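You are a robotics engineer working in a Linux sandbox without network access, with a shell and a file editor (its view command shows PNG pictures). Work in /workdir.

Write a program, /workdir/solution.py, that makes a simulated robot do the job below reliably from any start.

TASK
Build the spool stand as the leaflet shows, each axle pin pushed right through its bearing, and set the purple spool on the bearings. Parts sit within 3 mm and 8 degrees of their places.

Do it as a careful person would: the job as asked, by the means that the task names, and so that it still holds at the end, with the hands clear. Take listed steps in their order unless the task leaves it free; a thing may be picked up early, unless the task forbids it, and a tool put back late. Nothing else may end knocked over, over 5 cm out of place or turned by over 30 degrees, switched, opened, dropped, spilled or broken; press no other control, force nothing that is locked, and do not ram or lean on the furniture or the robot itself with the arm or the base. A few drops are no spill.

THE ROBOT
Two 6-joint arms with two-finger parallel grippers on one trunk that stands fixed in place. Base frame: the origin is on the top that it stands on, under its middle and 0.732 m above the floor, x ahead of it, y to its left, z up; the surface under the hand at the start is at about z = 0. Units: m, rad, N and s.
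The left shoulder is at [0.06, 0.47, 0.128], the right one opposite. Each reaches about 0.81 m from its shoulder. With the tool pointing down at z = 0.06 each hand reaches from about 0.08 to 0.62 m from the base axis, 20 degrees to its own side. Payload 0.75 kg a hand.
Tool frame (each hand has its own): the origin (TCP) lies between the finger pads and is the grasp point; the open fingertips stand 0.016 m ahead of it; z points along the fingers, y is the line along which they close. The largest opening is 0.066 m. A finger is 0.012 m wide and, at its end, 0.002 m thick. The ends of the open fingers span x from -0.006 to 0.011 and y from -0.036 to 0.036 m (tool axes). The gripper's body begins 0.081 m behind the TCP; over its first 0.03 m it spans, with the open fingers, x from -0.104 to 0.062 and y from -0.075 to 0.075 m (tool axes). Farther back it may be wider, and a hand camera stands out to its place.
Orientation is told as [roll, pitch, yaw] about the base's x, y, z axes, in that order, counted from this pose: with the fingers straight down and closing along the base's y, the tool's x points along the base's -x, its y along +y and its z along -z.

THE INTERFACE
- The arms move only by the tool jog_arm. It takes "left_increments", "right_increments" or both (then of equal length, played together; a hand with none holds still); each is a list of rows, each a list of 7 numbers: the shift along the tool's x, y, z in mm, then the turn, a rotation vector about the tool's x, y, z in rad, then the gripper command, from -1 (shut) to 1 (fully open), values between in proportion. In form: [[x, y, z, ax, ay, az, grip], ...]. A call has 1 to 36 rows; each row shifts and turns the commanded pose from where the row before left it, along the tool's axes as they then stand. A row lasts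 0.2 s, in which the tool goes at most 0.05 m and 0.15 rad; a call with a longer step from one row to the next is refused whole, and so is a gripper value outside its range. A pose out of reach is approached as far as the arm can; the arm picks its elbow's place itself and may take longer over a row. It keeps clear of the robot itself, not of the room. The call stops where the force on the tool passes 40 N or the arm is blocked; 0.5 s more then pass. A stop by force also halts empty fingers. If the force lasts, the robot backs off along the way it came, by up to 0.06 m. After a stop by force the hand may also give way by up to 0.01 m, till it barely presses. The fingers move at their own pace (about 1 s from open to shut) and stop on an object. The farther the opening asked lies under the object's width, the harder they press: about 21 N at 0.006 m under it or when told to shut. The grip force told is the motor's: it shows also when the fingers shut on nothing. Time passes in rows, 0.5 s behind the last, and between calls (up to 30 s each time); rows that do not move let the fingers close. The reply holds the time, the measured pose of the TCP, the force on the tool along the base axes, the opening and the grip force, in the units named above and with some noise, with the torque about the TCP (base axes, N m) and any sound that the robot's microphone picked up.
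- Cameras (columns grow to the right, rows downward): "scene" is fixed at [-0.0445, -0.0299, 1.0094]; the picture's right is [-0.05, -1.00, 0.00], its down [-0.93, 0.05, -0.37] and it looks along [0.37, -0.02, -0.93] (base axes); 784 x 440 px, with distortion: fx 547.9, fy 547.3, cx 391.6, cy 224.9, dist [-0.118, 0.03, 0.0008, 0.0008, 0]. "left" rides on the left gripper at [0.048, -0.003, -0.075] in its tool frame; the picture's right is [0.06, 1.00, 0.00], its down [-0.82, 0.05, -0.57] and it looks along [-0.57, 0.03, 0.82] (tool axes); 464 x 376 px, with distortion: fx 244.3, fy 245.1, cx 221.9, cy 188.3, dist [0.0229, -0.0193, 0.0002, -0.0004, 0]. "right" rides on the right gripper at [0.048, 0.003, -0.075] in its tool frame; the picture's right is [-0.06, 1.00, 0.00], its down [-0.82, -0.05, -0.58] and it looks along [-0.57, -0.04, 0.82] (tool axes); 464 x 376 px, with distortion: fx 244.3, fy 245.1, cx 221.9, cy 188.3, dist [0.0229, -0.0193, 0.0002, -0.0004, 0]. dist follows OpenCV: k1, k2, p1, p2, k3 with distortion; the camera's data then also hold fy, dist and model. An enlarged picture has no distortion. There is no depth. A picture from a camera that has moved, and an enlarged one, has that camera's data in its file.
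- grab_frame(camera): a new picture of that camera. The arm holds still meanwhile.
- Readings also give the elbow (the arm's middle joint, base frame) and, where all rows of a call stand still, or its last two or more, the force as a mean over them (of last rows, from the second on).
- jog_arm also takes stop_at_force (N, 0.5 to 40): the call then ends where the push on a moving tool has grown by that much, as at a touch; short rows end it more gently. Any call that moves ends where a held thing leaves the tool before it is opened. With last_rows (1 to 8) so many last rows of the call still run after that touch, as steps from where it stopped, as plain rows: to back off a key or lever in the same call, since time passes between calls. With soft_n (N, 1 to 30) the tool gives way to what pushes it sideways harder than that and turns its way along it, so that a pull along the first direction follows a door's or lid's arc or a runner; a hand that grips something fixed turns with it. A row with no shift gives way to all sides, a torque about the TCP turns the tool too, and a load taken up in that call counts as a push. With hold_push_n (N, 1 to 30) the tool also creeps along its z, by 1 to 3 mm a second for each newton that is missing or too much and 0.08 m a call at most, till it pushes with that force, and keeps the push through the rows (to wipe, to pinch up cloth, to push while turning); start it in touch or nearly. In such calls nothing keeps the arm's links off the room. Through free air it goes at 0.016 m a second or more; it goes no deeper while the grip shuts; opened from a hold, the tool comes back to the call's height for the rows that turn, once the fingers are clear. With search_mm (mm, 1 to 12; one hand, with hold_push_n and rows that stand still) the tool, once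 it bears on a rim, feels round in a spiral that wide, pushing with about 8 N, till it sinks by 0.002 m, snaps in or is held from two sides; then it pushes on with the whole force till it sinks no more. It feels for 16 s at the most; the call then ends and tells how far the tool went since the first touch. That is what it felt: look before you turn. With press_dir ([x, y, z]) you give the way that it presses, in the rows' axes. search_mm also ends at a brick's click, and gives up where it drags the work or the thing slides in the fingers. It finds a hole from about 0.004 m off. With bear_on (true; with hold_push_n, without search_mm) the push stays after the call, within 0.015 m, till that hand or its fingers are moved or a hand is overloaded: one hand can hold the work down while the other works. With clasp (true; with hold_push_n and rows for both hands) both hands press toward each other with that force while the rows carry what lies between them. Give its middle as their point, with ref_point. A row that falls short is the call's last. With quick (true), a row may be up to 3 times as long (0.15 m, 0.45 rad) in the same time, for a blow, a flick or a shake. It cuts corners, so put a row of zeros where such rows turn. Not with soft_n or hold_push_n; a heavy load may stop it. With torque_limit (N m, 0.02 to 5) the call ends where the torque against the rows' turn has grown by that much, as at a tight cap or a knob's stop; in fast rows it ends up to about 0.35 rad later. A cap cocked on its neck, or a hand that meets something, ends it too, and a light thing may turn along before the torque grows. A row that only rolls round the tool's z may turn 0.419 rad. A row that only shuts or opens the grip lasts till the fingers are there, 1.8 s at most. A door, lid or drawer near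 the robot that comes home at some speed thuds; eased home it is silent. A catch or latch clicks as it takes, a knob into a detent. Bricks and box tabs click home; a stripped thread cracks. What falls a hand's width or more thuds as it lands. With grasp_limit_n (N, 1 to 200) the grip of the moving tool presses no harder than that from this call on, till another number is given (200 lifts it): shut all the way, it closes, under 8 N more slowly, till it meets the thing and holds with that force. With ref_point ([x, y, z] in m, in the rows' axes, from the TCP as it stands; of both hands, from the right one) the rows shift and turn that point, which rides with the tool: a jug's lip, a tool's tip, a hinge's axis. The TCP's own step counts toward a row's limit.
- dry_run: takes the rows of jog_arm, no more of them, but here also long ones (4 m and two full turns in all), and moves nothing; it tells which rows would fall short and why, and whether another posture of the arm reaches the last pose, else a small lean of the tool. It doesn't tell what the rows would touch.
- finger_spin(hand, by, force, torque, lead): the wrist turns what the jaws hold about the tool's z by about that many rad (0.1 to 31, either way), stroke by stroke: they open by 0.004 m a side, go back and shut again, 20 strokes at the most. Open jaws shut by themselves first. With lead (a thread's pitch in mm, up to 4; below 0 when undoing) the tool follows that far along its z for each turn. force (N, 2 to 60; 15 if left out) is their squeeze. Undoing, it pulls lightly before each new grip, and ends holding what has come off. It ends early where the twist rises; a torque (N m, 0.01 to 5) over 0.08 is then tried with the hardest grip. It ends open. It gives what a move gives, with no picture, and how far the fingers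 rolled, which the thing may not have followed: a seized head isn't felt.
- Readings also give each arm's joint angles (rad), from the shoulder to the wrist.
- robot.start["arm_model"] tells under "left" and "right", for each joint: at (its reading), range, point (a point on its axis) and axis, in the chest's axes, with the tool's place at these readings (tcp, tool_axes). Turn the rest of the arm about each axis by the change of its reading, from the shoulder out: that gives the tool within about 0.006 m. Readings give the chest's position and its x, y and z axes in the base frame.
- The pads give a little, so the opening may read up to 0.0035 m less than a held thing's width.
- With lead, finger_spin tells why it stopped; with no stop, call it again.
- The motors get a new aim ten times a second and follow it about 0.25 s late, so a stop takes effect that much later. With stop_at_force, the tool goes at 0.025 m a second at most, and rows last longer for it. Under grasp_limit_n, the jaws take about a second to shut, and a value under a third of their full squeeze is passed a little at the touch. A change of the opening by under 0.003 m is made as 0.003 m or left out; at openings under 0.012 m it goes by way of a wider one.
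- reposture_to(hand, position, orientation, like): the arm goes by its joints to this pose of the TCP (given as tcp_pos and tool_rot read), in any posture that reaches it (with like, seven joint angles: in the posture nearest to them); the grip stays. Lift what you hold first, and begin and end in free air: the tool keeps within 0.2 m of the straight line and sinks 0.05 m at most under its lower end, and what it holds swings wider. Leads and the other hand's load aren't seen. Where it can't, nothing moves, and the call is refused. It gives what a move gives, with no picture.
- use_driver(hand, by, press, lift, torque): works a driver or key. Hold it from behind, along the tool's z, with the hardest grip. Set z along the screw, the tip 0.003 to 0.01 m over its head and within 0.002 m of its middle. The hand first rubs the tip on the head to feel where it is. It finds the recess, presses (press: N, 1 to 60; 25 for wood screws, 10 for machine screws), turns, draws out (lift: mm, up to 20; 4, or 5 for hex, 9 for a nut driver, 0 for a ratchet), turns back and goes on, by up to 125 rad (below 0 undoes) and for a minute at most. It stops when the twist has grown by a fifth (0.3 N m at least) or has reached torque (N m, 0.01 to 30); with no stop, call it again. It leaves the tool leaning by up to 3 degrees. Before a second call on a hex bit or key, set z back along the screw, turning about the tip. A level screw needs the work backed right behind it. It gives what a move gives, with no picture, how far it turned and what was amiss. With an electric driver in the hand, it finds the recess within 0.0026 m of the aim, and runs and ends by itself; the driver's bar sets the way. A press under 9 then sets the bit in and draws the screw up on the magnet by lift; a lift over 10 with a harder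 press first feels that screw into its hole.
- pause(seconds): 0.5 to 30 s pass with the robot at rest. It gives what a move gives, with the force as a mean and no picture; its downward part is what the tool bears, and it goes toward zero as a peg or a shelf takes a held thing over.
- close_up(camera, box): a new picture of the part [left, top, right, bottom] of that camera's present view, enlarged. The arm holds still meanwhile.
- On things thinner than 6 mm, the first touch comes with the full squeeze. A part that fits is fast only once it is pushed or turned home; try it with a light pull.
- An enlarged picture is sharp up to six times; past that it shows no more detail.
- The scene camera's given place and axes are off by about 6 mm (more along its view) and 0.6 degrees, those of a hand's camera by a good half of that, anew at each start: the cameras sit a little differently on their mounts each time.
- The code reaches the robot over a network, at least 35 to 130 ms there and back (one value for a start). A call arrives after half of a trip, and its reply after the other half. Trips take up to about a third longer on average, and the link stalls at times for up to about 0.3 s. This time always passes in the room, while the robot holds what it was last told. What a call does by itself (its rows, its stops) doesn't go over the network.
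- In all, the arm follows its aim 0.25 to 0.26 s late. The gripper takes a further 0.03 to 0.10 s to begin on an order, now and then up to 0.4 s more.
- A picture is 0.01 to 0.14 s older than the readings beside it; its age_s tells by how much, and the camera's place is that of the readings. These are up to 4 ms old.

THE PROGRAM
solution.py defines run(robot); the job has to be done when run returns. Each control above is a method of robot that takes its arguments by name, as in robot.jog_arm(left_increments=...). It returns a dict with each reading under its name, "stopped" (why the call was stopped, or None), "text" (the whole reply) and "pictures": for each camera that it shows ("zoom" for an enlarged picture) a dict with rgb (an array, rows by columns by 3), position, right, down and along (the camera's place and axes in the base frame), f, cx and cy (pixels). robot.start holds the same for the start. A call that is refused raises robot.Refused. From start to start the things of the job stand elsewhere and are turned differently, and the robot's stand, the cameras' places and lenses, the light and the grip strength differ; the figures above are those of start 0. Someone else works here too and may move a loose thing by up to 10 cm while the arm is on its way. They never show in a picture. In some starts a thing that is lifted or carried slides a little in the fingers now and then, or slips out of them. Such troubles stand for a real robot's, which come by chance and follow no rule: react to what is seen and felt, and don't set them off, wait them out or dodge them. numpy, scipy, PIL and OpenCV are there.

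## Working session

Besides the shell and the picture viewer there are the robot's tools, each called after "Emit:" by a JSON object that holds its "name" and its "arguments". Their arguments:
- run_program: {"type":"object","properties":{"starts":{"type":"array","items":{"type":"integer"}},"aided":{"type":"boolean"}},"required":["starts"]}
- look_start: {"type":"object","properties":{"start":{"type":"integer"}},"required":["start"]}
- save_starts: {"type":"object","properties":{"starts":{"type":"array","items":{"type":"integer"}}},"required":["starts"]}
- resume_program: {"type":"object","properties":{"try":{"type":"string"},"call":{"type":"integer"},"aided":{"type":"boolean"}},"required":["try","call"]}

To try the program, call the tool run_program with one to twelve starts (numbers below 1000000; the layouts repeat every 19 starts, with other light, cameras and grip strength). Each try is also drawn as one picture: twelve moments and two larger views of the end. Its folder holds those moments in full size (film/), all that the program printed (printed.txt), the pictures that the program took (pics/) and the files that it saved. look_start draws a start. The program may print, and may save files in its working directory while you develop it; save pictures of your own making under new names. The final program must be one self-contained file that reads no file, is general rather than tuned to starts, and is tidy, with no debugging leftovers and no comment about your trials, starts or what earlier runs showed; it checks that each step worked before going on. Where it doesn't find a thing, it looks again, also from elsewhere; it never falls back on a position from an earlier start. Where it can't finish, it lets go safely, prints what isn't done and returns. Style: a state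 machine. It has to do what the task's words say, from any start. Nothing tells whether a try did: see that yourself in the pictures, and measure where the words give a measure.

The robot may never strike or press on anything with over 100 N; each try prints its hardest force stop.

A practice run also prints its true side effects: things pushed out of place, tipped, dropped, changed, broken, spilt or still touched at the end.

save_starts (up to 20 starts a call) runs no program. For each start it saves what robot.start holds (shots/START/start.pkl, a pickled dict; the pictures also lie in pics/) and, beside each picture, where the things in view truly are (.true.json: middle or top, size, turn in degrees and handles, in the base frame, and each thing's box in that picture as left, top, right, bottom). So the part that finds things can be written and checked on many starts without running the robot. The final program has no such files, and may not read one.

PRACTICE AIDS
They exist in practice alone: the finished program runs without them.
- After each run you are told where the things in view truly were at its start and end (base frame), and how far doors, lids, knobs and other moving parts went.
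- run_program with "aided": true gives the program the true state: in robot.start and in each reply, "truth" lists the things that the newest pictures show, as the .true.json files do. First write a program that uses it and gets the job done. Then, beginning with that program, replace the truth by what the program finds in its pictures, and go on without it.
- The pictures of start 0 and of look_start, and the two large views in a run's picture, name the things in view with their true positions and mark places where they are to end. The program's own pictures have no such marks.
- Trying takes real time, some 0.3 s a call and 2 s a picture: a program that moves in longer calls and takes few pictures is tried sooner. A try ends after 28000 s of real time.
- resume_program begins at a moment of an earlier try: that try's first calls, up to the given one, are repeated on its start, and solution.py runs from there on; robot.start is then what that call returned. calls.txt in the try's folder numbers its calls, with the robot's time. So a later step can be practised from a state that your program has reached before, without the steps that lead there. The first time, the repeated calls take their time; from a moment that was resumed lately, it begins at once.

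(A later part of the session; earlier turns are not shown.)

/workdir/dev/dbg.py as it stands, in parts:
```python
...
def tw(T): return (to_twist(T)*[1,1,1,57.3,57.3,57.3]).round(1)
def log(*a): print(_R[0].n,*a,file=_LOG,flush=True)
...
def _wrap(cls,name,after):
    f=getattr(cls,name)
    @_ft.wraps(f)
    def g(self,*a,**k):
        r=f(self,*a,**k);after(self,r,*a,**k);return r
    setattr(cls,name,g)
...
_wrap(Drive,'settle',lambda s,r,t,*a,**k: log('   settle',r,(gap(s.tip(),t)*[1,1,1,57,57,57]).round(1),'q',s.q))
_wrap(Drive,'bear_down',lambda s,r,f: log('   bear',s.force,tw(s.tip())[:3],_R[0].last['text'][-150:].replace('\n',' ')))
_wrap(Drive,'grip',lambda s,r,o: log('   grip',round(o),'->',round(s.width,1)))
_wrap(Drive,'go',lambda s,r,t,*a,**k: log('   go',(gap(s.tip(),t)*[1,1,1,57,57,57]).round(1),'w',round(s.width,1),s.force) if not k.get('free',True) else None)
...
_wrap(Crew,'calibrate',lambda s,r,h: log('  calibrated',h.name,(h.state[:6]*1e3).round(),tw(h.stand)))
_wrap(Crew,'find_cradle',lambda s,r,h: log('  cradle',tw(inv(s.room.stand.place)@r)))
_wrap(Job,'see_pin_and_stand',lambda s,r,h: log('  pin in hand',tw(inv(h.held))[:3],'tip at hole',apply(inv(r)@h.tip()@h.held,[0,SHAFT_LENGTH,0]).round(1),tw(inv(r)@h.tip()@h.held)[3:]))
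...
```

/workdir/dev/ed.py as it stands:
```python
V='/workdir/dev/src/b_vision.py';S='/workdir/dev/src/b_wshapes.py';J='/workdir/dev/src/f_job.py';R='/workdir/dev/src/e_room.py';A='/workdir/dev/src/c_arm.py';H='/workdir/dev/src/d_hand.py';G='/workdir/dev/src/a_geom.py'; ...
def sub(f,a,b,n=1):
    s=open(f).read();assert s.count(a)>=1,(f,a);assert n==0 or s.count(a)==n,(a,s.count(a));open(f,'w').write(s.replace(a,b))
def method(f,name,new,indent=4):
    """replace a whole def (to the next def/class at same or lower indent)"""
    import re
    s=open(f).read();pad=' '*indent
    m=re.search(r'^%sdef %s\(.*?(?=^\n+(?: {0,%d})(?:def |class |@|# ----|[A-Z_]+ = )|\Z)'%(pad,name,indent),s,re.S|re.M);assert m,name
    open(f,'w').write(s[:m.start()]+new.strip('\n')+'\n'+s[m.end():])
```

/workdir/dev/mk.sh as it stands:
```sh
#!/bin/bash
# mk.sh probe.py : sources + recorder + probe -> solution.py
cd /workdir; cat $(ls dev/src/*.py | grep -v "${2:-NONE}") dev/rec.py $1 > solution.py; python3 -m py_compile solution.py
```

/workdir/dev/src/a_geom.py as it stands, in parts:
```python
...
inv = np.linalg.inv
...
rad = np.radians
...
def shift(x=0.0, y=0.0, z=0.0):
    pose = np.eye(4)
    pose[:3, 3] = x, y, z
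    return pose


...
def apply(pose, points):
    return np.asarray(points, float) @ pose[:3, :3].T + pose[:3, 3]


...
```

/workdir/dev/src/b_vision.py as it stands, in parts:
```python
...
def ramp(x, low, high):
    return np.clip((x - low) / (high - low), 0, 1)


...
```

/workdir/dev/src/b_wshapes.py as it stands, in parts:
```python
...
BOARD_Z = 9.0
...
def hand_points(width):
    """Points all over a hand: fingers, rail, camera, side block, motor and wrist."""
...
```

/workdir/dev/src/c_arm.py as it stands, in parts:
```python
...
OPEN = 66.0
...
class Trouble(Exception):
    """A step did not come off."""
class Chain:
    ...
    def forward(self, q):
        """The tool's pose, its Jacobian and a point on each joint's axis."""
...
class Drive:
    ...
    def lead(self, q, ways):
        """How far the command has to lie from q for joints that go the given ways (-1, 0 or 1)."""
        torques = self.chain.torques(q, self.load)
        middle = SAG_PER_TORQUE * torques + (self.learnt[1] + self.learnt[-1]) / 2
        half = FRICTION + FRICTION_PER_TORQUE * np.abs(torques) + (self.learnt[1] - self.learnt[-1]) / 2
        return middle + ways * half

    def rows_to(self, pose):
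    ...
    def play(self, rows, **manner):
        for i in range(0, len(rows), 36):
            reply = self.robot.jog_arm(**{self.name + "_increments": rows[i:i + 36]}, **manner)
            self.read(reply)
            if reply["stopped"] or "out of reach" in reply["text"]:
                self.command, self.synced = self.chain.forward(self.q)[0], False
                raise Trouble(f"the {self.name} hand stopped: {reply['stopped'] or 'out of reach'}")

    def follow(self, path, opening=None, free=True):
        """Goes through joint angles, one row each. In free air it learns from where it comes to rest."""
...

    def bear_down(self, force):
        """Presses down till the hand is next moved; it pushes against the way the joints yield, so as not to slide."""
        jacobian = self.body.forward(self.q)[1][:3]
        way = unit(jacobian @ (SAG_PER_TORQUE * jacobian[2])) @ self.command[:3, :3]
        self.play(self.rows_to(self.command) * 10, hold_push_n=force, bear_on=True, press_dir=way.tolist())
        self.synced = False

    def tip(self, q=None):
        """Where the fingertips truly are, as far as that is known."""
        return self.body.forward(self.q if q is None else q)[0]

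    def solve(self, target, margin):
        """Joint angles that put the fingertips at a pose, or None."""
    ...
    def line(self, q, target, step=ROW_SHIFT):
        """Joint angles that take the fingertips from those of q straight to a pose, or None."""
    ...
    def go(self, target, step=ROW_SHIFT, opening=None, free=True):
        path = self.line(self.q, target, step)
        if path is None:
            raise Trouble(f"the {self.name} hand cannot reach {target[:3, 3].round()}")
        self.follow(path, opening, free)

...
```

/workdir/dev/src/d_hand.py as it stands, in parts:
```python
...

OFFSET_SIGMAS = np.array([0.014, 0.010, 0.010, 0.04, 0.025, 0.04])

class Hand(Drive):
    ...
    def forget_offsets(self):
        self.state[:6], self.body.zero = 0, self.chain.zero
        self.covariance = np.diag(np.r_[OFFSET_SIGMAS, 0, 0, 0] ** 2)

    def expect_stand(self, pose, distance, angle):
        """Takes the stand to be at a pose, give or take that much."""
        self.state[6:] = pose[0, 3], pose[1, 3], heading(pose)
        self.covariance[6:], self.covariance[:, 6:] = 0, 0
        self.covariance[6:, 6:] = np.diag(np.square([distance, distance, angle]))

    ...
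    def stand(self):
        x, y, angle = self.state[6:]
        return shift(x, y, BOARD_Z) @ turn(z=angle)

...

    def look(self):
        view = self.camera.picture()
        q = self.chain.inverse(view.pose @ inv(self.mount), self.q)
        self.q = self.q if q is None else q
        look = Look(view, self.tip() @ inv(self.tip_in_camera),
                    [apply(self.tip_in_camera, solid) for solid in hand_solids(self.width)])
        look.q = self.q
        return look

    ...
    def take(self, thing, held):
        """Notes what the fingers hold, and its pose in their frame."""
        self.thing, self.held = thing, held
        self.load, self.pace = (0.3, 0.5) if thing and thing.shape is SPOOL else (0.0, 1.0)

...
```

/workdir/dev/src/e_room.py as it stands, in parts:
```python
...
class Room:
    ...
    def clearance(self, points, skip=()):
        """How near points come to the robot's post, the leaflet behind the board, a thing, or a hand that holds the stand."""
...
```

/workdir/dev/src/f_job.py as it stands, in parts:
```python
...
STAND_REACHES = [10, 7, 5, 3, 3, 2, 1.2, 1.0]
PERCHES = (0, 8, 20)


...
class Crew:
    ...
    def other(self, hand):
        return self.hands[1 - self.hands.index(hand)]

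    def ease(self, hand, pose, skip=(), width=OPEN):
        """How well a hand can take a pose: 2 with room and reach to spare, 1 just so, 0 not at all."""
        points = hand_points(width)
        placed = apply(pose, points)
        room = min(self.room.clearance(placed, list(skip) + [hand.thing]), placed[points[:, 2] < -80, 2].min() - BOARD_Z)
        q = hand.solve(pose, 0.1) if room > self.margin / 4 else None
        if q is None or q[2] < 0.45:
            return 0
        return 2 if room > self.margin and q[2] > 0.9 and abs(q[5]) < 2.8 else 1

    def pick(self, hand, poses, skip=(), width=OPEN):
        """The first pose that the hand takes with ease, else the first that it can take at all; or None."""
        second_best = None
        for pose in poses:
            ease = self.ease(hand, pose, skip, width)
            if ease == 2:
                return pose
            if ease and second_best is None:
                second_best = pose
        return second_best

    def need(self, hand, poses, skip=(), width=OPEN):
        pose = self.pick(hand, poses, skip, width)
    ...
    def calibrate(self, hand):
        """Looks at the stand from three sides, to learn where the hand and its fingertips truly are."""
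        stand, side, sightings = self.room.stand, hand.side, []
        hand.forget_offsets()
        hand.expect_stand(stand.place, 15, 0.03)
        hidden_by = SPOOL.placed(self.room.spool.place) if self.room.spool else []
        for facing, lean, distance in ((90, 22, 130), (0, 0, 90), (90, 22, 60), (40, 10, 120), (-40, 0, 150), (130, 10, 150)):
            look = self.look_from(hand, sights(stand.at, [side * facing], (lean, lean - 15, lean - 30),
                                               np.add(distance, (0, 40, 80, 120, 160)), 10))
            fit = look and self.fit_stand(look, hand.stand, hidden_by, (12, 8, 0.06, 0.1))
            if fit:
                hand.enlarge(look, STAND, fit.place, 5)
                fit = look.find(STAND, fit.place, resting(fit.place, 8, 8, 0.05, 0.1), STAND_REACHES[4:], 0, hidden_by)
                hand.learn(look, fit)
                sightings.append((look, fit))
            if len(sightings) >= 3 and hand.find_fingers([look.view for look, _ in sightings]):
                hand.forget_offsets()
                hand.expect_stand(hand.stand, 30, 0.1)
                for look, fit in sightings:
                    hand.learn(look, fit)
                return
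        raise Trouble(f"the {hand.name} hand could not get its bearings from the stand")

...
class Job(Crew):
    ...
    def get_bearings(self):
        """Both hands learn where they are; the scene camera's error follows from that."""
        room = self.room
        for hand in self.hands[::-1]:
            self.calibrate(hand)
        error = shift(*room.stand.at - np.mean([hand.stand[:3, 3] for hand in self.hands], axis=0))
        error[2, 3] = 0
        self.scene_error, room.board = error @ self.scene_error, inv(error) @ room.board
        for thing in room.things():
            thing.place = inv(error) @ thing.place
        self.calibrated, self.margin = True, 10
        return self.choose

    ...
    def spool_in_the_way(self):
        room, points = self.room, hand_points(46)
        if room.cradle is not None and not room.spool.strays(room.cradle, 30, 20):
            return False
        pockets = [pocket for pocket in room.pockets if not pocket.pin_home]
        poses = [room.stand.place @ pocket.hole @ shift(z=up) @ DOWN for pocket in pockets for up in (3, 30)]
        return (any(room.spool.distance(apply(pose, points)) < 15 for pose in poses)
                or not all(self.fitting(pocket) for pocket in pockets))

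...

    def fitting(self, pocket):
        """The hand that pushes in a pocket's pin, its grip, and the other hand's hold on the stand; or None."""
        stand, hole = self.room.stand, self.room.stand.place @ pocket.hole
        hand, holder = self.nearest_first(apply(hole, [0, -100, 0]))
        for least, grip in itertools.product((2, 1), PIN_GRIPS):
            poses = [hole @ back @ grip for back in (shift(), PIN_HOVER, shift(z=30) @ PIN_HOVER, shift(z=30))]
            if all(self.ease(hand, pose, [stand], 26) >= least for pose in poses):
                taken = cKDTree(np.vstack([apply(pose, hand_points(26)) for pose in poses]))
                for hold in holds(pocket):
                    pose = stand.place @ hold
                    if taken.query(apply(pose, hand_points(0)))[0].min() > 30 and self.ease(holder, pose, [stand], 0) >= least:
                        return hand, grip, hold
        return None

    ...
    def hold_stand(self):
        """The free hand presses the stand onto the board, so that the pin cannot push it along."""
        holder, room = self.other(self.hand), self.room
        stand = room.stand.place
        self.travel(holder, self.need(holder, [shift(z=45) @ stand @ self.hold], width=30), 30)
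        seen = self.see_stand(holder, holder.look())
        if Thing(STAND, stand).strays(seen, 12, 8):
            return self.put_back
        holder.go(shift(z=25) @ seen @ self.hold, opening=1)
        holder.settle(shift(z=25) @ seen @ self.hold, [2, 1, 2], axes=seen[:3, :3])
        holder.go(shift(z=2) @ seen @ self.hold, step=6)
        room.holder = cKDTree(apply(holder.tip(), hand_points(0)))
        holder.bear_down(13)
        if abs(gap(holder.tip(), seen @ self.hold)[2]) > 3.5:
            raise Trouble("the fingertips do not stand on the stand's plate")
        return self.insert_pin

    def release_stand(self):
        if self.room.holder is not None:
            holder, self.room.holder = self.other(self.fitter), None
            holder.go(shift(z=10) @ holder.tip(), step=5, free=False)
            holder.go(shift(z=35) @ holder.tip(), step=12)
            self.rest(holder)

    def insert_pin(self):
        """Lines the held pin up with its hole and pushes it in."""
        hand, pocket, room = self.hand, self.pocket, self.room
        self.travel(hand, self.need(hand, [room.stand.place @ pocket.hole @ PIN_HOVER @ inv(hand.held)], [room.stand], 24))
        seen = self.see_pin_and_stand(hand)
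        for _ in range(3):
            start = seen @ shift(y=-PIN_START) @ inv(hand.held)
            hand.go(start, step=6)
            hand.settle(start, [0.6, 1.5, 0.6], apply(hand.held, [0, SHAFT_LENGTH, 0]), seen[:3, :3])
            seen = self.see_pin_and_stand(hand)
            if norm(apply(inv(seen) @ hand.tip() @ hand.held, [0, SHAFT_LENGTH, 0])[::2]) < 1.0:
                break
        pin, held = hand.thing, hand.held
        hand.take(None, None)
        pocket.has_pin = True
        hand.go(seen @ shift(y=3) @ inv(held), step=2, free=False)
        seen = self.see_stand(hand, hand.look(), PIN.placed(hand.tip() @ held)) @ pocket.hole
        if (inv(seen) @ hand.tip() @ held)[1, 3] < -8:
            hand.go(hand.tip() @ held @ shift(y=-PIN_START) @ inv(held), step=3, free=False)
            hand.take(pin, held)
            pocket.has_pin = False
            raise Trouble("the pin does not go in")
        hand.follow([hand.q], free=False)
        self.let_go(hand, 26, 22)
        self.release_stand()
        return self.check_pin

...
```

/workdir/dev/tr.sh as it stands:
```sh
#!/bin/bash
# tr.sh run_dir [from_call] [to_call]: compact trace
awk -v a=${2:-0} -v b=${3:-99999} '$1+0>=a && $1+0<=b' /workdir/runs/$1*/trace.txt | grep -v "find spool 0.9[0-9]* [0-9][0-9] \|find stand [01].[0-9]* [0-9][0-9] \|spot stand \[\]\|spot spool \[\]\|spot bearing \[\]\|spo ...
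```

```bash
cd /workdir; dev/tr.sh 021_start0 116 235 | cut -c1-200
```

```text
116 GRASP left t 189.2
119 find bearing 0.99 167 at [389.3 212.5 22.1 89.1 0 -0 ] moved [1.6 3.4 5.7 -0.7 0.2 -0.2]
123 settle True [-0.9 0.8 -0.5 -0.1 0.2 -0.1] q [0.98 0.22 2.26 -1.39 0.67 2.21]
124 grip 0 -> 21.0
125 go [-0.2 -0 0.8 -0 -0 0 ] w 21.0 [2 -3.3 -2.5]
125 SEAT_BEARING left t 202.8
127 find bearing 0.88 233 at [388.3 212.7 44.1 89 0.4 -0.1] moved [-0.3 0.2 -0.1 -0.8 0.3 -0.5]
129 find stand 0.99 513 at [320.4 30.3 7.8 -0.7 0.4 0.8] moved [-4.5 0.1 -1.2 -0.7 0.5 -0.7]
130 settle True [1 0.1 -0.3 -0.1 -0.1 0 ] q [0.87 0.23 2.09 1.2 0.49 1.51]
131 go [0.8 0.9 1 0.2 -0.2 0.2] w 21.0 [0 -0.6 -2.1]
132 grip 34 -> 33.9
133 CHECK_BEARING left t 214.7
135 find stand 0.99 572 at [324.6 30.3 9.2 -0.2 -0.2 1.1] moved [4.1 -0.1 0.2 -0.2 -0.2 0.5]
136 shows_seated_bearing True [0 1.]
137 SEARCH left t 
139 rack [397.43 241.24 9 ]
140 spot pin [(284, 156, 17, -90), (284, 208, 17, -90), (284, 260, 17, -90), (284, 311, 17, -90)]
141 LOCATE left t 
144 spot pin [(274, 161, 17, -90)]
144 find pin 0.97 150 at [275.3 161.6 17.6 -0.4 -0.2 -89.1] moved [-0.2 1.3 1.1 -0.2 -0.4 0.9]
144 GRASP left t 
146 settle True [0.6 -0.7 0.8 -0.1 -0.2 -0.2] q [0.98 0.22 1.97 0.06 0.94 -2.12]
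147 grip 0 -> 14.2
148 go [0.1 0.2 0.2 0.2 -0 -0.1] w 14.2 [-0.8 1.9 -3.5]
148 RELAY left t 244.3
152 settle True [0.1 0.1 -0.1 0.5 0.3 -0.1] q [1.25 0.8 0.93 0.05 1.4 -0.3 ]
153 go [0.8 1.4 -4.1 0.3 -0 0.1] w 14.2 [-5.8 17.9 -1.9]
154 grip 32 -> 32.2
156 LOCATE right t 
160 spot pin [(246, -60, 17, 0)]
160 find pin 1.0 132 at [245.7 -59.8 16.4 -0.6 -1.9 -2.3] moved [0.1 0 -0.2 -0.6 -1.9 -2.3]
161 LOCATE right t 
164 spot pin [(245, -60, 17, 0)]
164 find pin 1.0 181 at [245.5 -60 16.8 -2.4 -1.2 -2.2] moved [0.1 0 0.2 -2.4 -1.2 -2.2]
164 GRASP right t 
168 settle True [0.3 0.1 0.3 -0.3 0.1 -0.1] q [1.13 0.41 1.67 0.12 1.07 2.74]
169 grip 0 -> 14.2
170 go [0 0.8 0.3 -0.1 0.1 0.2] w 14.2 [-3.4 -6.6 -4.5]
170 HOLD_STAND right t 284.1
173 find stand 0.94 459 at [321.6 31.1 8.5 -0.4 0.2 0.8] moved [-2.8 0.7 -0.5 -0.4 0.2 -0.3]
174 settle True [0.2 -0.2 0.1 -0 -0.2 -0 ] q [0.88 0.29 1.87 0.5 0.68 2.19]
176 bear [7.1 -6.8 19.5] [310.4 69.2 14.9] turn about the tool's z of: [5.061, -1.047] chest position: [-0.0, -0.0, 0.128] chest axes: [[1.0, 0.0, 0.0002], [0.0, 1.0, 0.0
176 INSERT_PIN right t 300.2
179 find pin 0.99 134 at [358.2 -29.3 35.3 14.5 -0.4 1.4] moved [0 -2.1 2.6 14.4 -0.2 0.5]
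179 find stand 0.98 560 at [336 11.2 8.3 -0.2 0.1 -2.2] moved [-2 7 -0.7 -0.2 0.1 12.8]
179 pin in hand [-0.1 -8.9 -3.8] tip at hole [-13.4 7.9 13.3] [14.7 -0.3 3.6]
182 settle True [0.5 0.3 0.4 -0 0.3 0 ] q [0.99 0.86 0.85 -0.02 1.66 2.61]
184 find pin 1.0 97 at [368.7 -41.2 27.3 7.6 -0.5 -2.1] moved [-0.1 -0.4 1.3 7.7 0 0 ]
184 find stand 1.0 464 at [336.1 11.5 9.2 0 -0.4 -2 ] moved [0.1 0.2 0.2 0 -0.4 0.2]
184 pin in hand [-0 -9.1 -3.9] tip at hole [-1.4 -3.4 2.2] [7.6 0 -0.1]
191 settle False [-0.3 -0.2 -1.4 -0.4 -0.6 -0.2] q [1.01 1.03 0.56 -0.08 1.9 2.59]
193 find pin 1.0 90 at [369.6 -40.1 29.5 1.3 0.1 -1.4] moved [0 0.3 0.4 0.9 0 0 ]
193 find stand 0.99 405 at [335.8 11.3 9.7 0.2 -0.3 -1.9] moved [-0.1 0 0.7 0.2 -0.3 0 ]
193 pin in hand [-0 -9.5 -4.1] tip at hole [-0.6 -2 2.2] [1.2 0.5 0.4]
199 settle True [-0.1 0.7 0.3 -0.1 -0.5 -0.2] q [1.01 1.04 0.53 -0.09 1.93 2.59]
201 find pin 1.0 83 at [369.4 -41.3 27 -0.2 0 -1.3] moved [-0 -0 -0.1 -0.4 0 0.1]
201 find stand 0.93 389 at [335.6 11.6 9.7 0 -0.1 -1.8] moved [-0.1 0.4 0.7 0 -0.1 -0 ]
201 pin in hand [-0 -9.4 -4.1] tip at hole [-0.8 -3.6 -0.8] [-0.3 0.2 0.5]
201 !! Trouble('the right hand cannot reach [370 -27 23.]')
201 RECOVER right t 
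202 grip 0 -> 14.2
203 grip 28 -> 28.2
204 go [-0.1 -0.2 -2.2 -0.2 0.2 0.1] w 28.2 [6.3 10.2 2.7]
205 go [3.2 -2.9 9.3 2.6 1.3 -0.2] w 0.0 [6.1 -7.2 11.6]
208 SURVEY right t 343.6
212 CHECK_PIN right t 
214 find stand 0.94 355 at [330.5 20.3 8.5 -0.3 0.8 -0.8] moved [-5.4 8.5 -0.5 -0.3 0.8 1 ]
215 find head 0.58 75 at [359.4 -32.1 23.4 0.3 -1.9 -0.8] moved [-6.7 -20.7 -3 0.6 -2.6 -0 ]
215 find head 0.08 35 at [360.4 -30.6 27.7 -0.8 -45 -1.8] moved [-5.2 -19.2 2.8 -0.4 -30.7 -1.2]
215 find head 0.63 82 at [360.4 -32.6 20.2 0 43.2 -0.5] moved [-3.9 -21.1 -7.4 -0 27.4 0.3]
215 !! Trouble('the pin is not in its hole')
215 RECOVER right t 
216 grip 46 -> 46.1
217 go [-0.2 -1.2 -0.6 -0.4 0.2 0.2] w 46.1 [-0.7 -0.5 -1.8]
217 SURVEY right t 361.4
223 SEARCH right t 
224 spot pin [(355, -24, 17, 0), (284, 208, 17, -90), (284, 260, 17, -90), (284, 311, 17, -90)]
228 find_chocks 0.18741256 0
230 find_chocks 0.22043651 0
232 find_chocks 0.22043651 0
232 !! Trouble('the chocks for the spool are not to be seen')
232 RECOVER right t 
233 grip 66 -> 65.9
234 go [0.3 -0.4 -2.7 -0.2 0.3 0.2] w 65.9 [2.8 1.5 1.4]
234 SURVEY right t 386.7
```

```bash
cd /workdir; awk '$1+0<=32' runs/018_start0/trace.txt | sed 's/  */ /g' | cut -c1-170; grep -h calibrated runs/01[5-8]*/trace.txt | sed 's/  */ /g' | cut -c1-120; awk '$1+0>=176 && $1+0<=179' runs/021_start0/trace.txt | cut -c1-150
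```

```text
0 SURVEY None t 0.0
5 find_board 0.83364373 0
5 find stand 1.0 61 at [318.7 28.4 9. -0. -0.1 0.1] moved [-1.2 -0.9 0. -0. -0.1 0.1]
5 find spool 0.95 38 at [ 377.2 -210.6 79. -0.1 0. -83.3] moved [-1. -0.6 0. -0.1 -0. -3.3]
5 GET_BEARINGS None t 
7 find stand 0.99 574 at [306. 24.8 12.9 3. 5.9 -3.4] moved [-12.7 -3.6 3.9 3. 5.9 -3.5]
8 find stand 0.95 1514 at [306.1 24.4 13.7 2.9 5.9 -3.4] moved [-0. -0.3 0.8 -0.1 0. -0. ]
10 find stand 0.96 596 at [331.6 12.4 10. -0.9 1. 0.1] moved [ 2.8 1.5 1. -0.9 1. -0.1]
11 find stand 0.94 1341 at [331.6 12.8 10.8 -0.6 1. 0.1] moved [-0. 0.4 0.8 0.4 0. 0. ]
13 find stand 0.92 577 at [329.1 14.7 8.4 0.2 0.2 -1.8] moved [-2.3 -1.6 -0.6 0.2 0.2 -0.1]
14 find stand 0.93 1386 at [329.1 14.7 8.6 0.2 -0. -1.6] moved [ 0.1 -0. 0.2 0.1 -0.3 0.1]
14 fingers True [-1.7 0.6 1.4 -0.2 -0.1 0. ]
14 calibrated right [ 1. 8. -5. -115. -20. -0.] [336.8 11.3 9. 0. 0. -2.3]
17 find stand 0.97 613 at [315.1 18.2 16.7 -2.4 2.4 3.3] moved [ -3.6 -10.2 7.7 -2.4 2.5 3.2]
18 find stand 0.9 1546 at [314.8 18.4 16.9 -2.2 2.3 3.4] moved [-0.3 0.2 0.2 0.2 -0.2 0. ]
20 find stand 0.99 571 at [314.8 28.4 8.8 -0.4 0.5 0.7] moved [-5.9 -0.8 -0.2 -0.4 0.5 -0.1]
21 find stand 0.99 1409 at [314.9 28.6 9. -0.2 0.5 0.7] moved [ 0.1 0.2 0.2 0.2 -0.1 0. ]
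23 find stand 0.79 522 at [322.8 32. 8.7 0.8 -0.5 -0.4] moved [ 4.4 0.1 -0.3 0.8 -0.5 0. ]
24 find stand 0.95 1294 at [322.4 31.8 9.2 0.4 0. -0.3] moved [-0.4 -0.2 0.5 -0.4 0.5 0.1]
24 fingers True [ 4.4 -2.8 -1.8 0.5 -0.3 0.1]
24 calibrated left [ 1. 7. -9. -59. 6. -12.] [323.5 32. 9. 0. 0. 1.7]
24 CHOOSE None t 
25 spot stand []
25 find spool 0.95 38 at [ 388.6 -217.4 79. -0.1 0. -83.3] moved [-0.8 -0.6 0. -0.1 -0. -3.3]
25 SEARCH None t 
27 rack [397.43 233.24 9. ]
28 spot bearing []
29 spot bearing []
30 spot bearing []
32 spot bearing []
14 calibrated right [-0. -1. -4. 9. 6. -1.] [315.3 -24.2 9. 0. 0. -0.5]
24 calibrated left [ 0. -1. -4. -9. 4. 68.] [317.7 -23.9 9. 0. 0. 0.2]
14 calibrated right [ 1. 5. -7. -35. 47. 36.] [261.8 -26.5 9. 0. 0. -2.1]
24 calibrated left [ 0. 1. -8. 32. -2. -28.] [261.6 -30.2 9. 0. 0. 0.2]
14 calibrated right [ 1. 8. -4. -115. -20. 5.] [336.7 11.2 9. 0. 0. -2.6]
24 calibrated left [ 1. 6. -7. -60. 6. -14.] [323.5 32.3 9. 0. 0. 1.7]
14 calibrated right [ 0. 7. -4. -48. 16. 47.] [369.6 -32.2 9. 0. 0. -1.8]
24 calibrated left [ -0. -3. -4. 84. 26. -31.] [346.8 -37.8 9. 0. 0. -0.9]
14 calibrated right [-0. 0. -5. 10. 7. -5.] [315.3 -24.1 9. 0. 0. -0.3]
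24 calibrated left [ 1. -1. -4. -9. 7. 70.] [317.1 -23.7 9. 0. 0. 0.2]
14 calibrated right [ 0. 3. -4. -32. 46. 32.] [260.9 -27.2 9. 0. 0. -1.9]
24 calibrated left [ 0. 1. -9. 32. -2. -29.] [261.5 -29.9 9. 0. 0. 0.2]
14 calibrated right [ 1. 8. -5. -115. -20. 4.] [336.6 11.4 9. 0. 0. -2.5]
24 calibrated left [ 1. 7. -8. -59. 7. -11.] [323.5 32.1 9. 0. 0. 1.8]
14 calibrated right [ 0. 4. -7. -33. 48. 39.] [261.2 -27.1 9. 0. 0. -2.3]
24 calibrated left [ 0. -1. -6. 33. -2. -28.] [261.3 -29.6 9. 0. 0. 0.3]
14 calibrated right [ 1. 8. -5. -115. -20. -0.] [336.8 11.3 9. 0. 0. -2.3]
24 calibrated left [ 1. 7. -9. -59. 6. -12.] [323.5 32. 9. 0. 0. 1.7]
14 calibrated right [ 0. 4. -6. -32. 48. 30.] [261.1 -26.9 9. 0. 0. -1.9]
24 calibrated left [ 0. 0. -8. 33. -2. -29.] [261.2 -29.9 9. 0. 0. 0.3]
176    bear [ 7.1 -6.8 19.5] [310.4  69.2  14.9] turn about the tool's z of: [5.061, -1.047] chest position: [-0.0, -0.0, 0.128] chest axes: [[1.0, 0.
176 INSERT_PIN right t 300.2
179    find pin 0.99 134 at [358.2 -29.3  35.3  14.5  -0.4   1.4] moved [ 0.  -2.1  2.6 14.4 -0.2  0.5]
179    find stand 0.3 75 at [336.   34.4   8.7   0.1  -0.8  -1.7] moved [14.3  3.  -0.3  0.1 -0.8 -2.4]
179    find stand 0.98 560 at [336.   11.2   8.3  -0.2   0.1  -2.2] moved [-2.   7.  -0.7 -0.2  0.1 12.8]
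179   pin in hand [-0.1 -8.9 -3.8] tip at hole [-13.4   7.9  13.3] [14.7 -0.3  3.6]
```

```bash
cd /workdir; cat > /tmp/e5.py <<'E'
import sys;sys.path.insert(0,'/workdir/dev')
from ed import *
sub(H,"OFFSET_SIGMAS = np.array([0.014, 0.010, 0.010, 0.04, 0.025, 0.04])","OFFSET_SIGMAS = np.array([0.03, 0.01, 0.01, 0.06, 0.025, 0.04])")
sub(H,'''    def look(self):''','''    def agree(self, state, covariance):
        """One Kalman step towards the stand's place as the other hand has it; this is what tells the first joint's offset."""
        noise = covariance[6:, 6:] + np.diag(np.square([1.5, 1.5, rad(0.6)]))
        gain = self.covariance[:, 6:] @ inv(self.covariance[6:, 6:] + noise)
        self.state = self.state + gain @ (state[6:] - self.state[6:])
        self.covariance = self.covariance - gain @ self.covariance[6:]
        self.body.zero = self.chain.zero - self.state[:6]

    def look(self):''')
sub(J,"""        hand.forget_offsets()
        hand.expect_stand(stand.place, 15, 0.03)
""","""        hand.forget_offsets()
        hand.expect_stand(stand.place, 15, 0.02)
""")
sub(J,"hand.expect_stand(hand.stand, 30, 0.1)","hand.expect_stand(stand.place, 15, 0.02)")
sub(J,"""        error = shift(*room.stand.at - np.mean""","""        for hand, belief in [(hand, (self.other(hand).state, self.other(hand).covariance)) for hand in self.hands]:
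            hand.agree(*belief)
        error = shift(*room.stand.at - np.mean""")
method(A,'bear_down','''
    def bear_down(self, q, force):
        """Presses straight down with the fingertips, which stand on something at q; the command leads as the joints yield."""
        rows = []
        for self.load in np.linspace(self.load, -force / 9.81, 8):
            rows += self.rows_to(self.chain.forward(q + self.lead(q, 0))[0])
        self.play(rows + self.rows_to(self.command) * 3)
''')
sub(J,"""        holder.go(shift(z=2) @ seen @ self.hold, step=6)
        room.holder = cKDTree(apply(holder.tip(), hand_points(0)))
        holder.bear_down(13)
""","""        holder.go(shift(z=0.5) @ seen @ self.hold, step=5, free=False)
        room.holder = cKDTree(apply(holder.tip(), hand_points(0)))
        holder.bear_down(holder.q, 20)
""")
sub(J,"""            holder.go(shift(z=10) @ holder.tip(), step=5, free=False)
            holder.go(shift(z=35) @ holder.tip(), step=12)
""","""            holder.bear_down(holder.q, 0)
            holder.go(shift(z=45) @ holder.tip(), step=8)
""")
sub(A,"""        rows = []
        for self.load in np.linspace(self.load, -force / 9.81, 8):
            rows += self.rows_to(self.chain.forward(q + self.lead(q, 0))[0])
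""","""        rows = []
        for load in np.linspace(self.load, -force / 9.81, 8):
            self.load = load
            rows += self.rows_to(self.chain.forward(self.q + self.lead(self.q, 0))[0])
""")
sub(A,'def bear_down(self, q, force):','def bear_down(self, force):')
sub(A,'''"""Presses straight down with the fingertips, which stand on something at q; the command leads as the joints yield."""''','''"""Presses straight down on what the fingertips stand on: the command leads by as much as the joints yield."""''')
sub(J,"bear_down(holder.q, ","bear_down(",2)
method(J,'ease','''
    def ease(self, hand, pose, skip=(), width=OPEN):
        """How well a hand can take a pose: from 1, with room and reach to spare, down to 0, not at all."""
        points = hand_points(width)
        placed = apply(pose, points)
        room = min(self.room.clearance(placed, list(skip) + [hand.thing]), placed[points[:, 2] < -80, 2].min() - BOARD_Z)
        q = hand.solve(pose, 0.1) if room > self.margin / 4 else None
        if q is None:
            return 0.0
        return min(ramp(room / self.margin, 0.2, 1), ramp(q[2], 0.45, 0.9), ramp(abs(q[5]), 3.3, 2.8))
''')
method(J,'pick','''
    def pick(self, hand, poses, skip=(), width=OPEN):
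        """The first pose that the hand takes with ease, else the one that it takes best; or None."""
        best, most = None, 0.0
        for pose in poses:
            ease = self.ease(hand, pose, skip, width)
            if ease == 1:
                return pose
            if ease > most:
                best, most = pose, ease
        return best
''')
sub(J,"itertools.product((2, 1), ","itertools.product(EASES, ",2)
sub(J,"PERCHES = (0, 8, 20)","PERCHES = (0, 8, 20)\nEASES = (1, 0.6, 0.3, 0.01)")
sub(J,"def fitting(self, pocket):","def fitting(self, pocket, ignored=None):")
sub(J,"if all(self.ease(hand, pose, [stand], 26) >= least","if all(self.ease(hand, pose, [stand, ignored], 26) >= least")
sub(J,"self.ease(holder, pose, [stand], 0) >= least","self.ease(holder, pose, [stand, ignored], 0) >= least")
sub(J,"or not all(self.fitting(pocket) for pocket in pockets))","or any(not self.fitting(pocket) and self.fitting(pocket, room.spool) for pocket in pockets))")
sub(J,"""        pin, held = hand.thing, hand.held
        hand.take(None, None)
        pocket.has_pin = True
        hand.go(seen @ shift(y=3) @ inv(held), step=2, free=False)
""","""        pin, held = hand.thing, hand.held
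        push = hand.line(hand.q, seen @ shift(y=3) @ inv(held), 2)
        if push is None:
            raise Trouble("the hole is out of reach")
        hand.take(None, None)
        pocket.has_pin = True
        hand.follow(push, free=False)
""")
sub(D,"log('   bear',s.force,tw(s.tip())[:3],_R[0].last['text'][-150:].replace('\\n',' '))","log('   bear',s.force,_R[0].last.get(s.name+'_mean force'),tw(s.tip())[:3])")
sub(D,"_wrap(Crew,'find_cradle'","_wrap(Hand,'agree',lambda h,r,*a: log('  agreed',h.name,(h.state[:6]*1e3).round(),tw(h.stand)))\n_wrap(Crew,'find_cradle'")
E
python3 /tmp/e5.py; dev/mk.sh dev/dbg.py
```

```text
(no output)
```

Emit:
{"name": "run_program", "arguments": {"starts": [0,11]}}

```text
start 0: the program ran to its end; ended at 800 s after 438 calls; force stops 0; side effects: none; picture: runs/022_start0/film.png
truly, at the start (base frame, m): ball bearing middle [0.384, 0.315, 0.02], turned 0.0 degrees; axle pin middle [0.271, 0.315, 0.017], turned -90.0 degrees; ball bearing middle [0.384, 0.267, 0.02], turned 0.0 degrees; axle pin middle [0.271, 0.263, 0.017], turned -90.0 degrees; ball bearing middle [0.384, 0.219, 0.02], turned 0.0 degrees; axle pin middle [0.271, 0.211, 0.017], turned -90.0 degrees; ball bearing middle [0.384, 0.171, 0.02], turned 0.0 degrees; axle pin middle [0.271, 0.159, 0.017], turned -90.0 degrees; small filament spool middle [0.372, -0.214, 0.079], turned 7.0 degrees; stand base middle [0.315, 0.025, 0.022], turned -90.0 degrees; stand kit board middle [0.325, 0.025, 0.009], turned -90.0 degrees
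truly, at the end (base frame, m): ball bearing middle [0.283, 0.051, 0.026], turned -179.0 degrees; axle pin middle [0.283, 0.058, 0.026], turned -180.0 degrees; ball bearing middle [0.356, 0.051, 0.026], turned 0.0 degrees; axle pin middle [0.356, 0.058, 0.026], turned -180.0 degrees; ball bearing middle [0.283, 0.004, 0.026], turned -180.0 degrees; axle pin middle [0.283, -0.003, 0.026], turned 0.0 degrees; ball bearing middle [0.356, 0.004, 0.026], turned 1.0 degrees; axle pin middle [0.356, -0.003, 0.026], turned 0.0 degrees; small filament spool middle [0.373, -0.218, 0.079], turned 7.0 degrees
Trouble in grasp: the left hand stopped: stopped in row 5 (left hand): the held thing left the tool; the commanded pose is now the measured one
Trouble in square_pin: the stand is not to be seen where it was
Trouble in square_pin: the stand is not to be seen where it was
Trouble in square_pin: the stand is not to be seen where it was
Trouble in set_spool: the spool did not get down to the bearings
Not done: 1 spool not in place.
calls 438

start 11: the program ran to its end; ended at 798 s after 395 calls; force stops 0; side effects: none; picture: runs/022_start11/film.png
truly, at the start (base frame, m): ball bearing middle [0.433, 0.265, 0.02], turned 0.0 degrees; axle pin middle [0.321, 0.265, 0.017], turned -90.0 degrees; ball bearing middle [0.433, 0.217, 0.02], turned 0.0 degrees; axle pin middle [0.321, 0.213, 0.017], turned -90.0 degrees; ball bearing middle [0.433, 0.169, 0.02], turned 0.0 degrees; axle pin middle [0.321, 0.161, 0.017], turned -90.0 degrees; ball bearing middle [0.434, 0.121, 0.02], turned 0.0 degrees; axle pin middle [0.321, 0.109, 0.017], turned -90.0 degrees; small filament spool middle [0.477, -0.122, 0.079], turned 174.0 degrees; stand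 base middle [0.365, -0.025, 0.022], turned -90.0 degrees; stand kit board middle [0.375, -0.025, 0.009], turned -90.0 degrees; spool stand leaflet middle [0.637, -0.024, 0.133], turned -90.0 degrees
truly, at the end (base frame, m): ball bearing middle [0.331, -0.005, 0.026], turned -1.0 degrees; axle pin middle [0.331, 0.002, 0.026], turned 179.0 degrees; ball bearing middle [0.404, -0.006, 0.026], turned -176.0 degrees; axle pin middle [0.404, 0.001, 0.026], turned 180.0 degrees; axle pin middle [0.331, -0.059, 0.026], turned -1.0 degrees; axle pin middle [0.404, -0.059, 0.026], turned 0.0 degrees; small filament spool middle [0.368, -0.029, 0.098], turned 90.0 degrees
Trouble in set_spool: the stand is not to be seen where it was
Trouble in set_spool: the stand is not to be seen where it was
Trouble in set_spool: the stand is not to be seen where it was
The stand is built and the spool is on it.
calls 395
```

```bash
cd /workdir; grep -h "calibrated\|agreed\|  bear" runs/022*/trace.txt | sed 's/  */ /g' | cut -c1-120; grep -n '!!' runs/022*/trace.txt | cut -c1-130; dev/pins.sh 022_start0 | head -5; cat dev/pins.sh
```

```text
14 calibrated right [ 37. 8. -5. -116. -20. 4.] [319.6 21.1 9. 0. 0. -0.5]
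24 calibrated left [ 16. 7. -8. -59. 6. -18.] [316.9 28. 9. 0. 0. 0.5]
24 agreed left [ 26. 8. -9. -60. 6. -15.] [312.9 25.3 9. 0. 0. 0.1]
24 agreed right [ 51. 8. -6. -116. -20. 7.] [312.9 24.8 9. 0. 0. 0.1]
213 bear [ 1.1 0.3 10.1] [1.54, -0.32, 10.12] [302.2 62. 15.4]
228 bear [ 5.2 -3.8 -1.4] [3.3, -3.53, -1.12] [302.7 61.1 16.9]
261 bear [-6. 5.6 7.4] [-4.29, 4.47, 7.65] [323.7 64.5 14. ]
274 bear [ 2.7 -1.8 -1. ] [2.7, -2.01, -0.51] [325.6 65.9 14.2]
295 bear [-0.2 0.3 10.2] [0.04, -0.13, 10.43] [307.7 -9.9 15.6]
308 bear [-1.4 -0.5 -0.3] [-1.75, -1.46, 0.45] [307.9 -10.1 16.3]
329 bear [ 3.5 4.8 12.1] [2.3, 5.41, 12.23] [330. -9.6 15. ]
351 bear [ 0.8 -0.1 -0.1] [1.4, 0.72, -0.78] [330.9 -10.3 15.6]
14 calibrated right [ 23. 8. -6. -48. 18. 47.] [359.6 -25.4 9. 0. 0. -0.5]
24 calibrated left [-28. -3. -5. 85. 27. -32.] [360.6 -29.7 9. 0. 0. 0.6]
24 agreed left [-31. -5. -2. 86. 27. -37.] [361.8 -28.3 9. 0. 0. 0.5]
24 agreed right [ 17. 7. -4. -47. 18. 36.] [361.8 -27.4 9. 0. 0. -0.2]
179 bear [-3.5 4.3 11.5] [-2.91, 4.54, 11.01] [352.4 6.5 15.3]
194 bear [ 2.7 -1.6 0.1] [1.15, 0.3, 0.57] [353.4 6. 15.6]
232 bear [ 0.4 -1.3 9.1] [-0.15, -0.65, 8.66] [373. 9. 15.3]
254 bear [-1.6 2.6 -2.2] [-1.72, 2.79, -1.86] [373.1 9.7 15.8]
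275 bear [ 3. 3.6 12.3] [5.6, 6.35, 13.64] [352.1 -69.7 13.6]
289 bear [ 4. 1.9 -0.2] [2.82, 2.78, -0.21] [353. -69.2 14.3]
317 bear [ 0.7 0.2 10.5] [1.19, 0.99, 10.4] [371.9 -69.1 13.6]
331 bear [-1.6 -1.4 -2.9] [-0.98, -1.6, -2.69] [371.6 -70.1 14.1]
runs/022_start0/trace.txt:102:100   !! Trouble('the left hand stopped: stopped in row 5 (left hand): the held thing left the tool;
runs/022_start0/trace.txt:354:360   !! Trouble('the stand is not to be seen where it was')
runs/022_start0/trace.txt:384:387   !! Trouble('the stand is not to be seen where it was')
runs/022_start0/trace.txt:402:401   !! Trouble('the stand is not to be seen where it was')
runs/022_start0/trace.txt:432:430   !! Trouble('the spool did not get down to the bearings')
runs/022_start11/trace.txt:341:347   !! Trouble('the stand is not to be seen where it was')
runs/022_start11/trace.txt:351:355   !! Trouble('the stand is not to be seen where it was')
runs/022_start11/trace.txt:378:379   !! Trouble('the stand is not to be seen where it was')
100 !! Trouble('the left hand stopped: stopped in row 5 (left hand): the held thing left the tool; the commanded pose is
103 go [-2.3 0.4 -5.4 0.4 1.1 0.1] w 14.1 [-0.7 0.7 -2.8]
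191 go [-0.1 -0.7 -0.5 0.1 0.1 0.2] w 14.2 [-4.6 5.2 -3.1]
193 go [-0.8 0.7 -4.5 0.2 0 -0 ] w 14.2 [3.4 -7.6 3.2]
207 go [-0.2 0.6 1 -0 0.2 0.1] w 14.2 [-2.9 -7.2 -3.7]
#!/bin/bash
# pin-related summary of a run
grep "HOLD_ST\|bear \[\|tip at\|find head\|!!\|SQUARE\|PRESS\|  go .* w 1[34]\|INSERT" /workdir/runs/$1*/trace.txt | awk '/find head/{if($1==l)next; l=$1} {print}' | sed 's/  */ /g; s/\[ /[/g; s/\. /  /g;s/  */ /g; s/ at \[[^]]*\] moved//; s/pin in hand//' | cut -c1-${2:-120}
```

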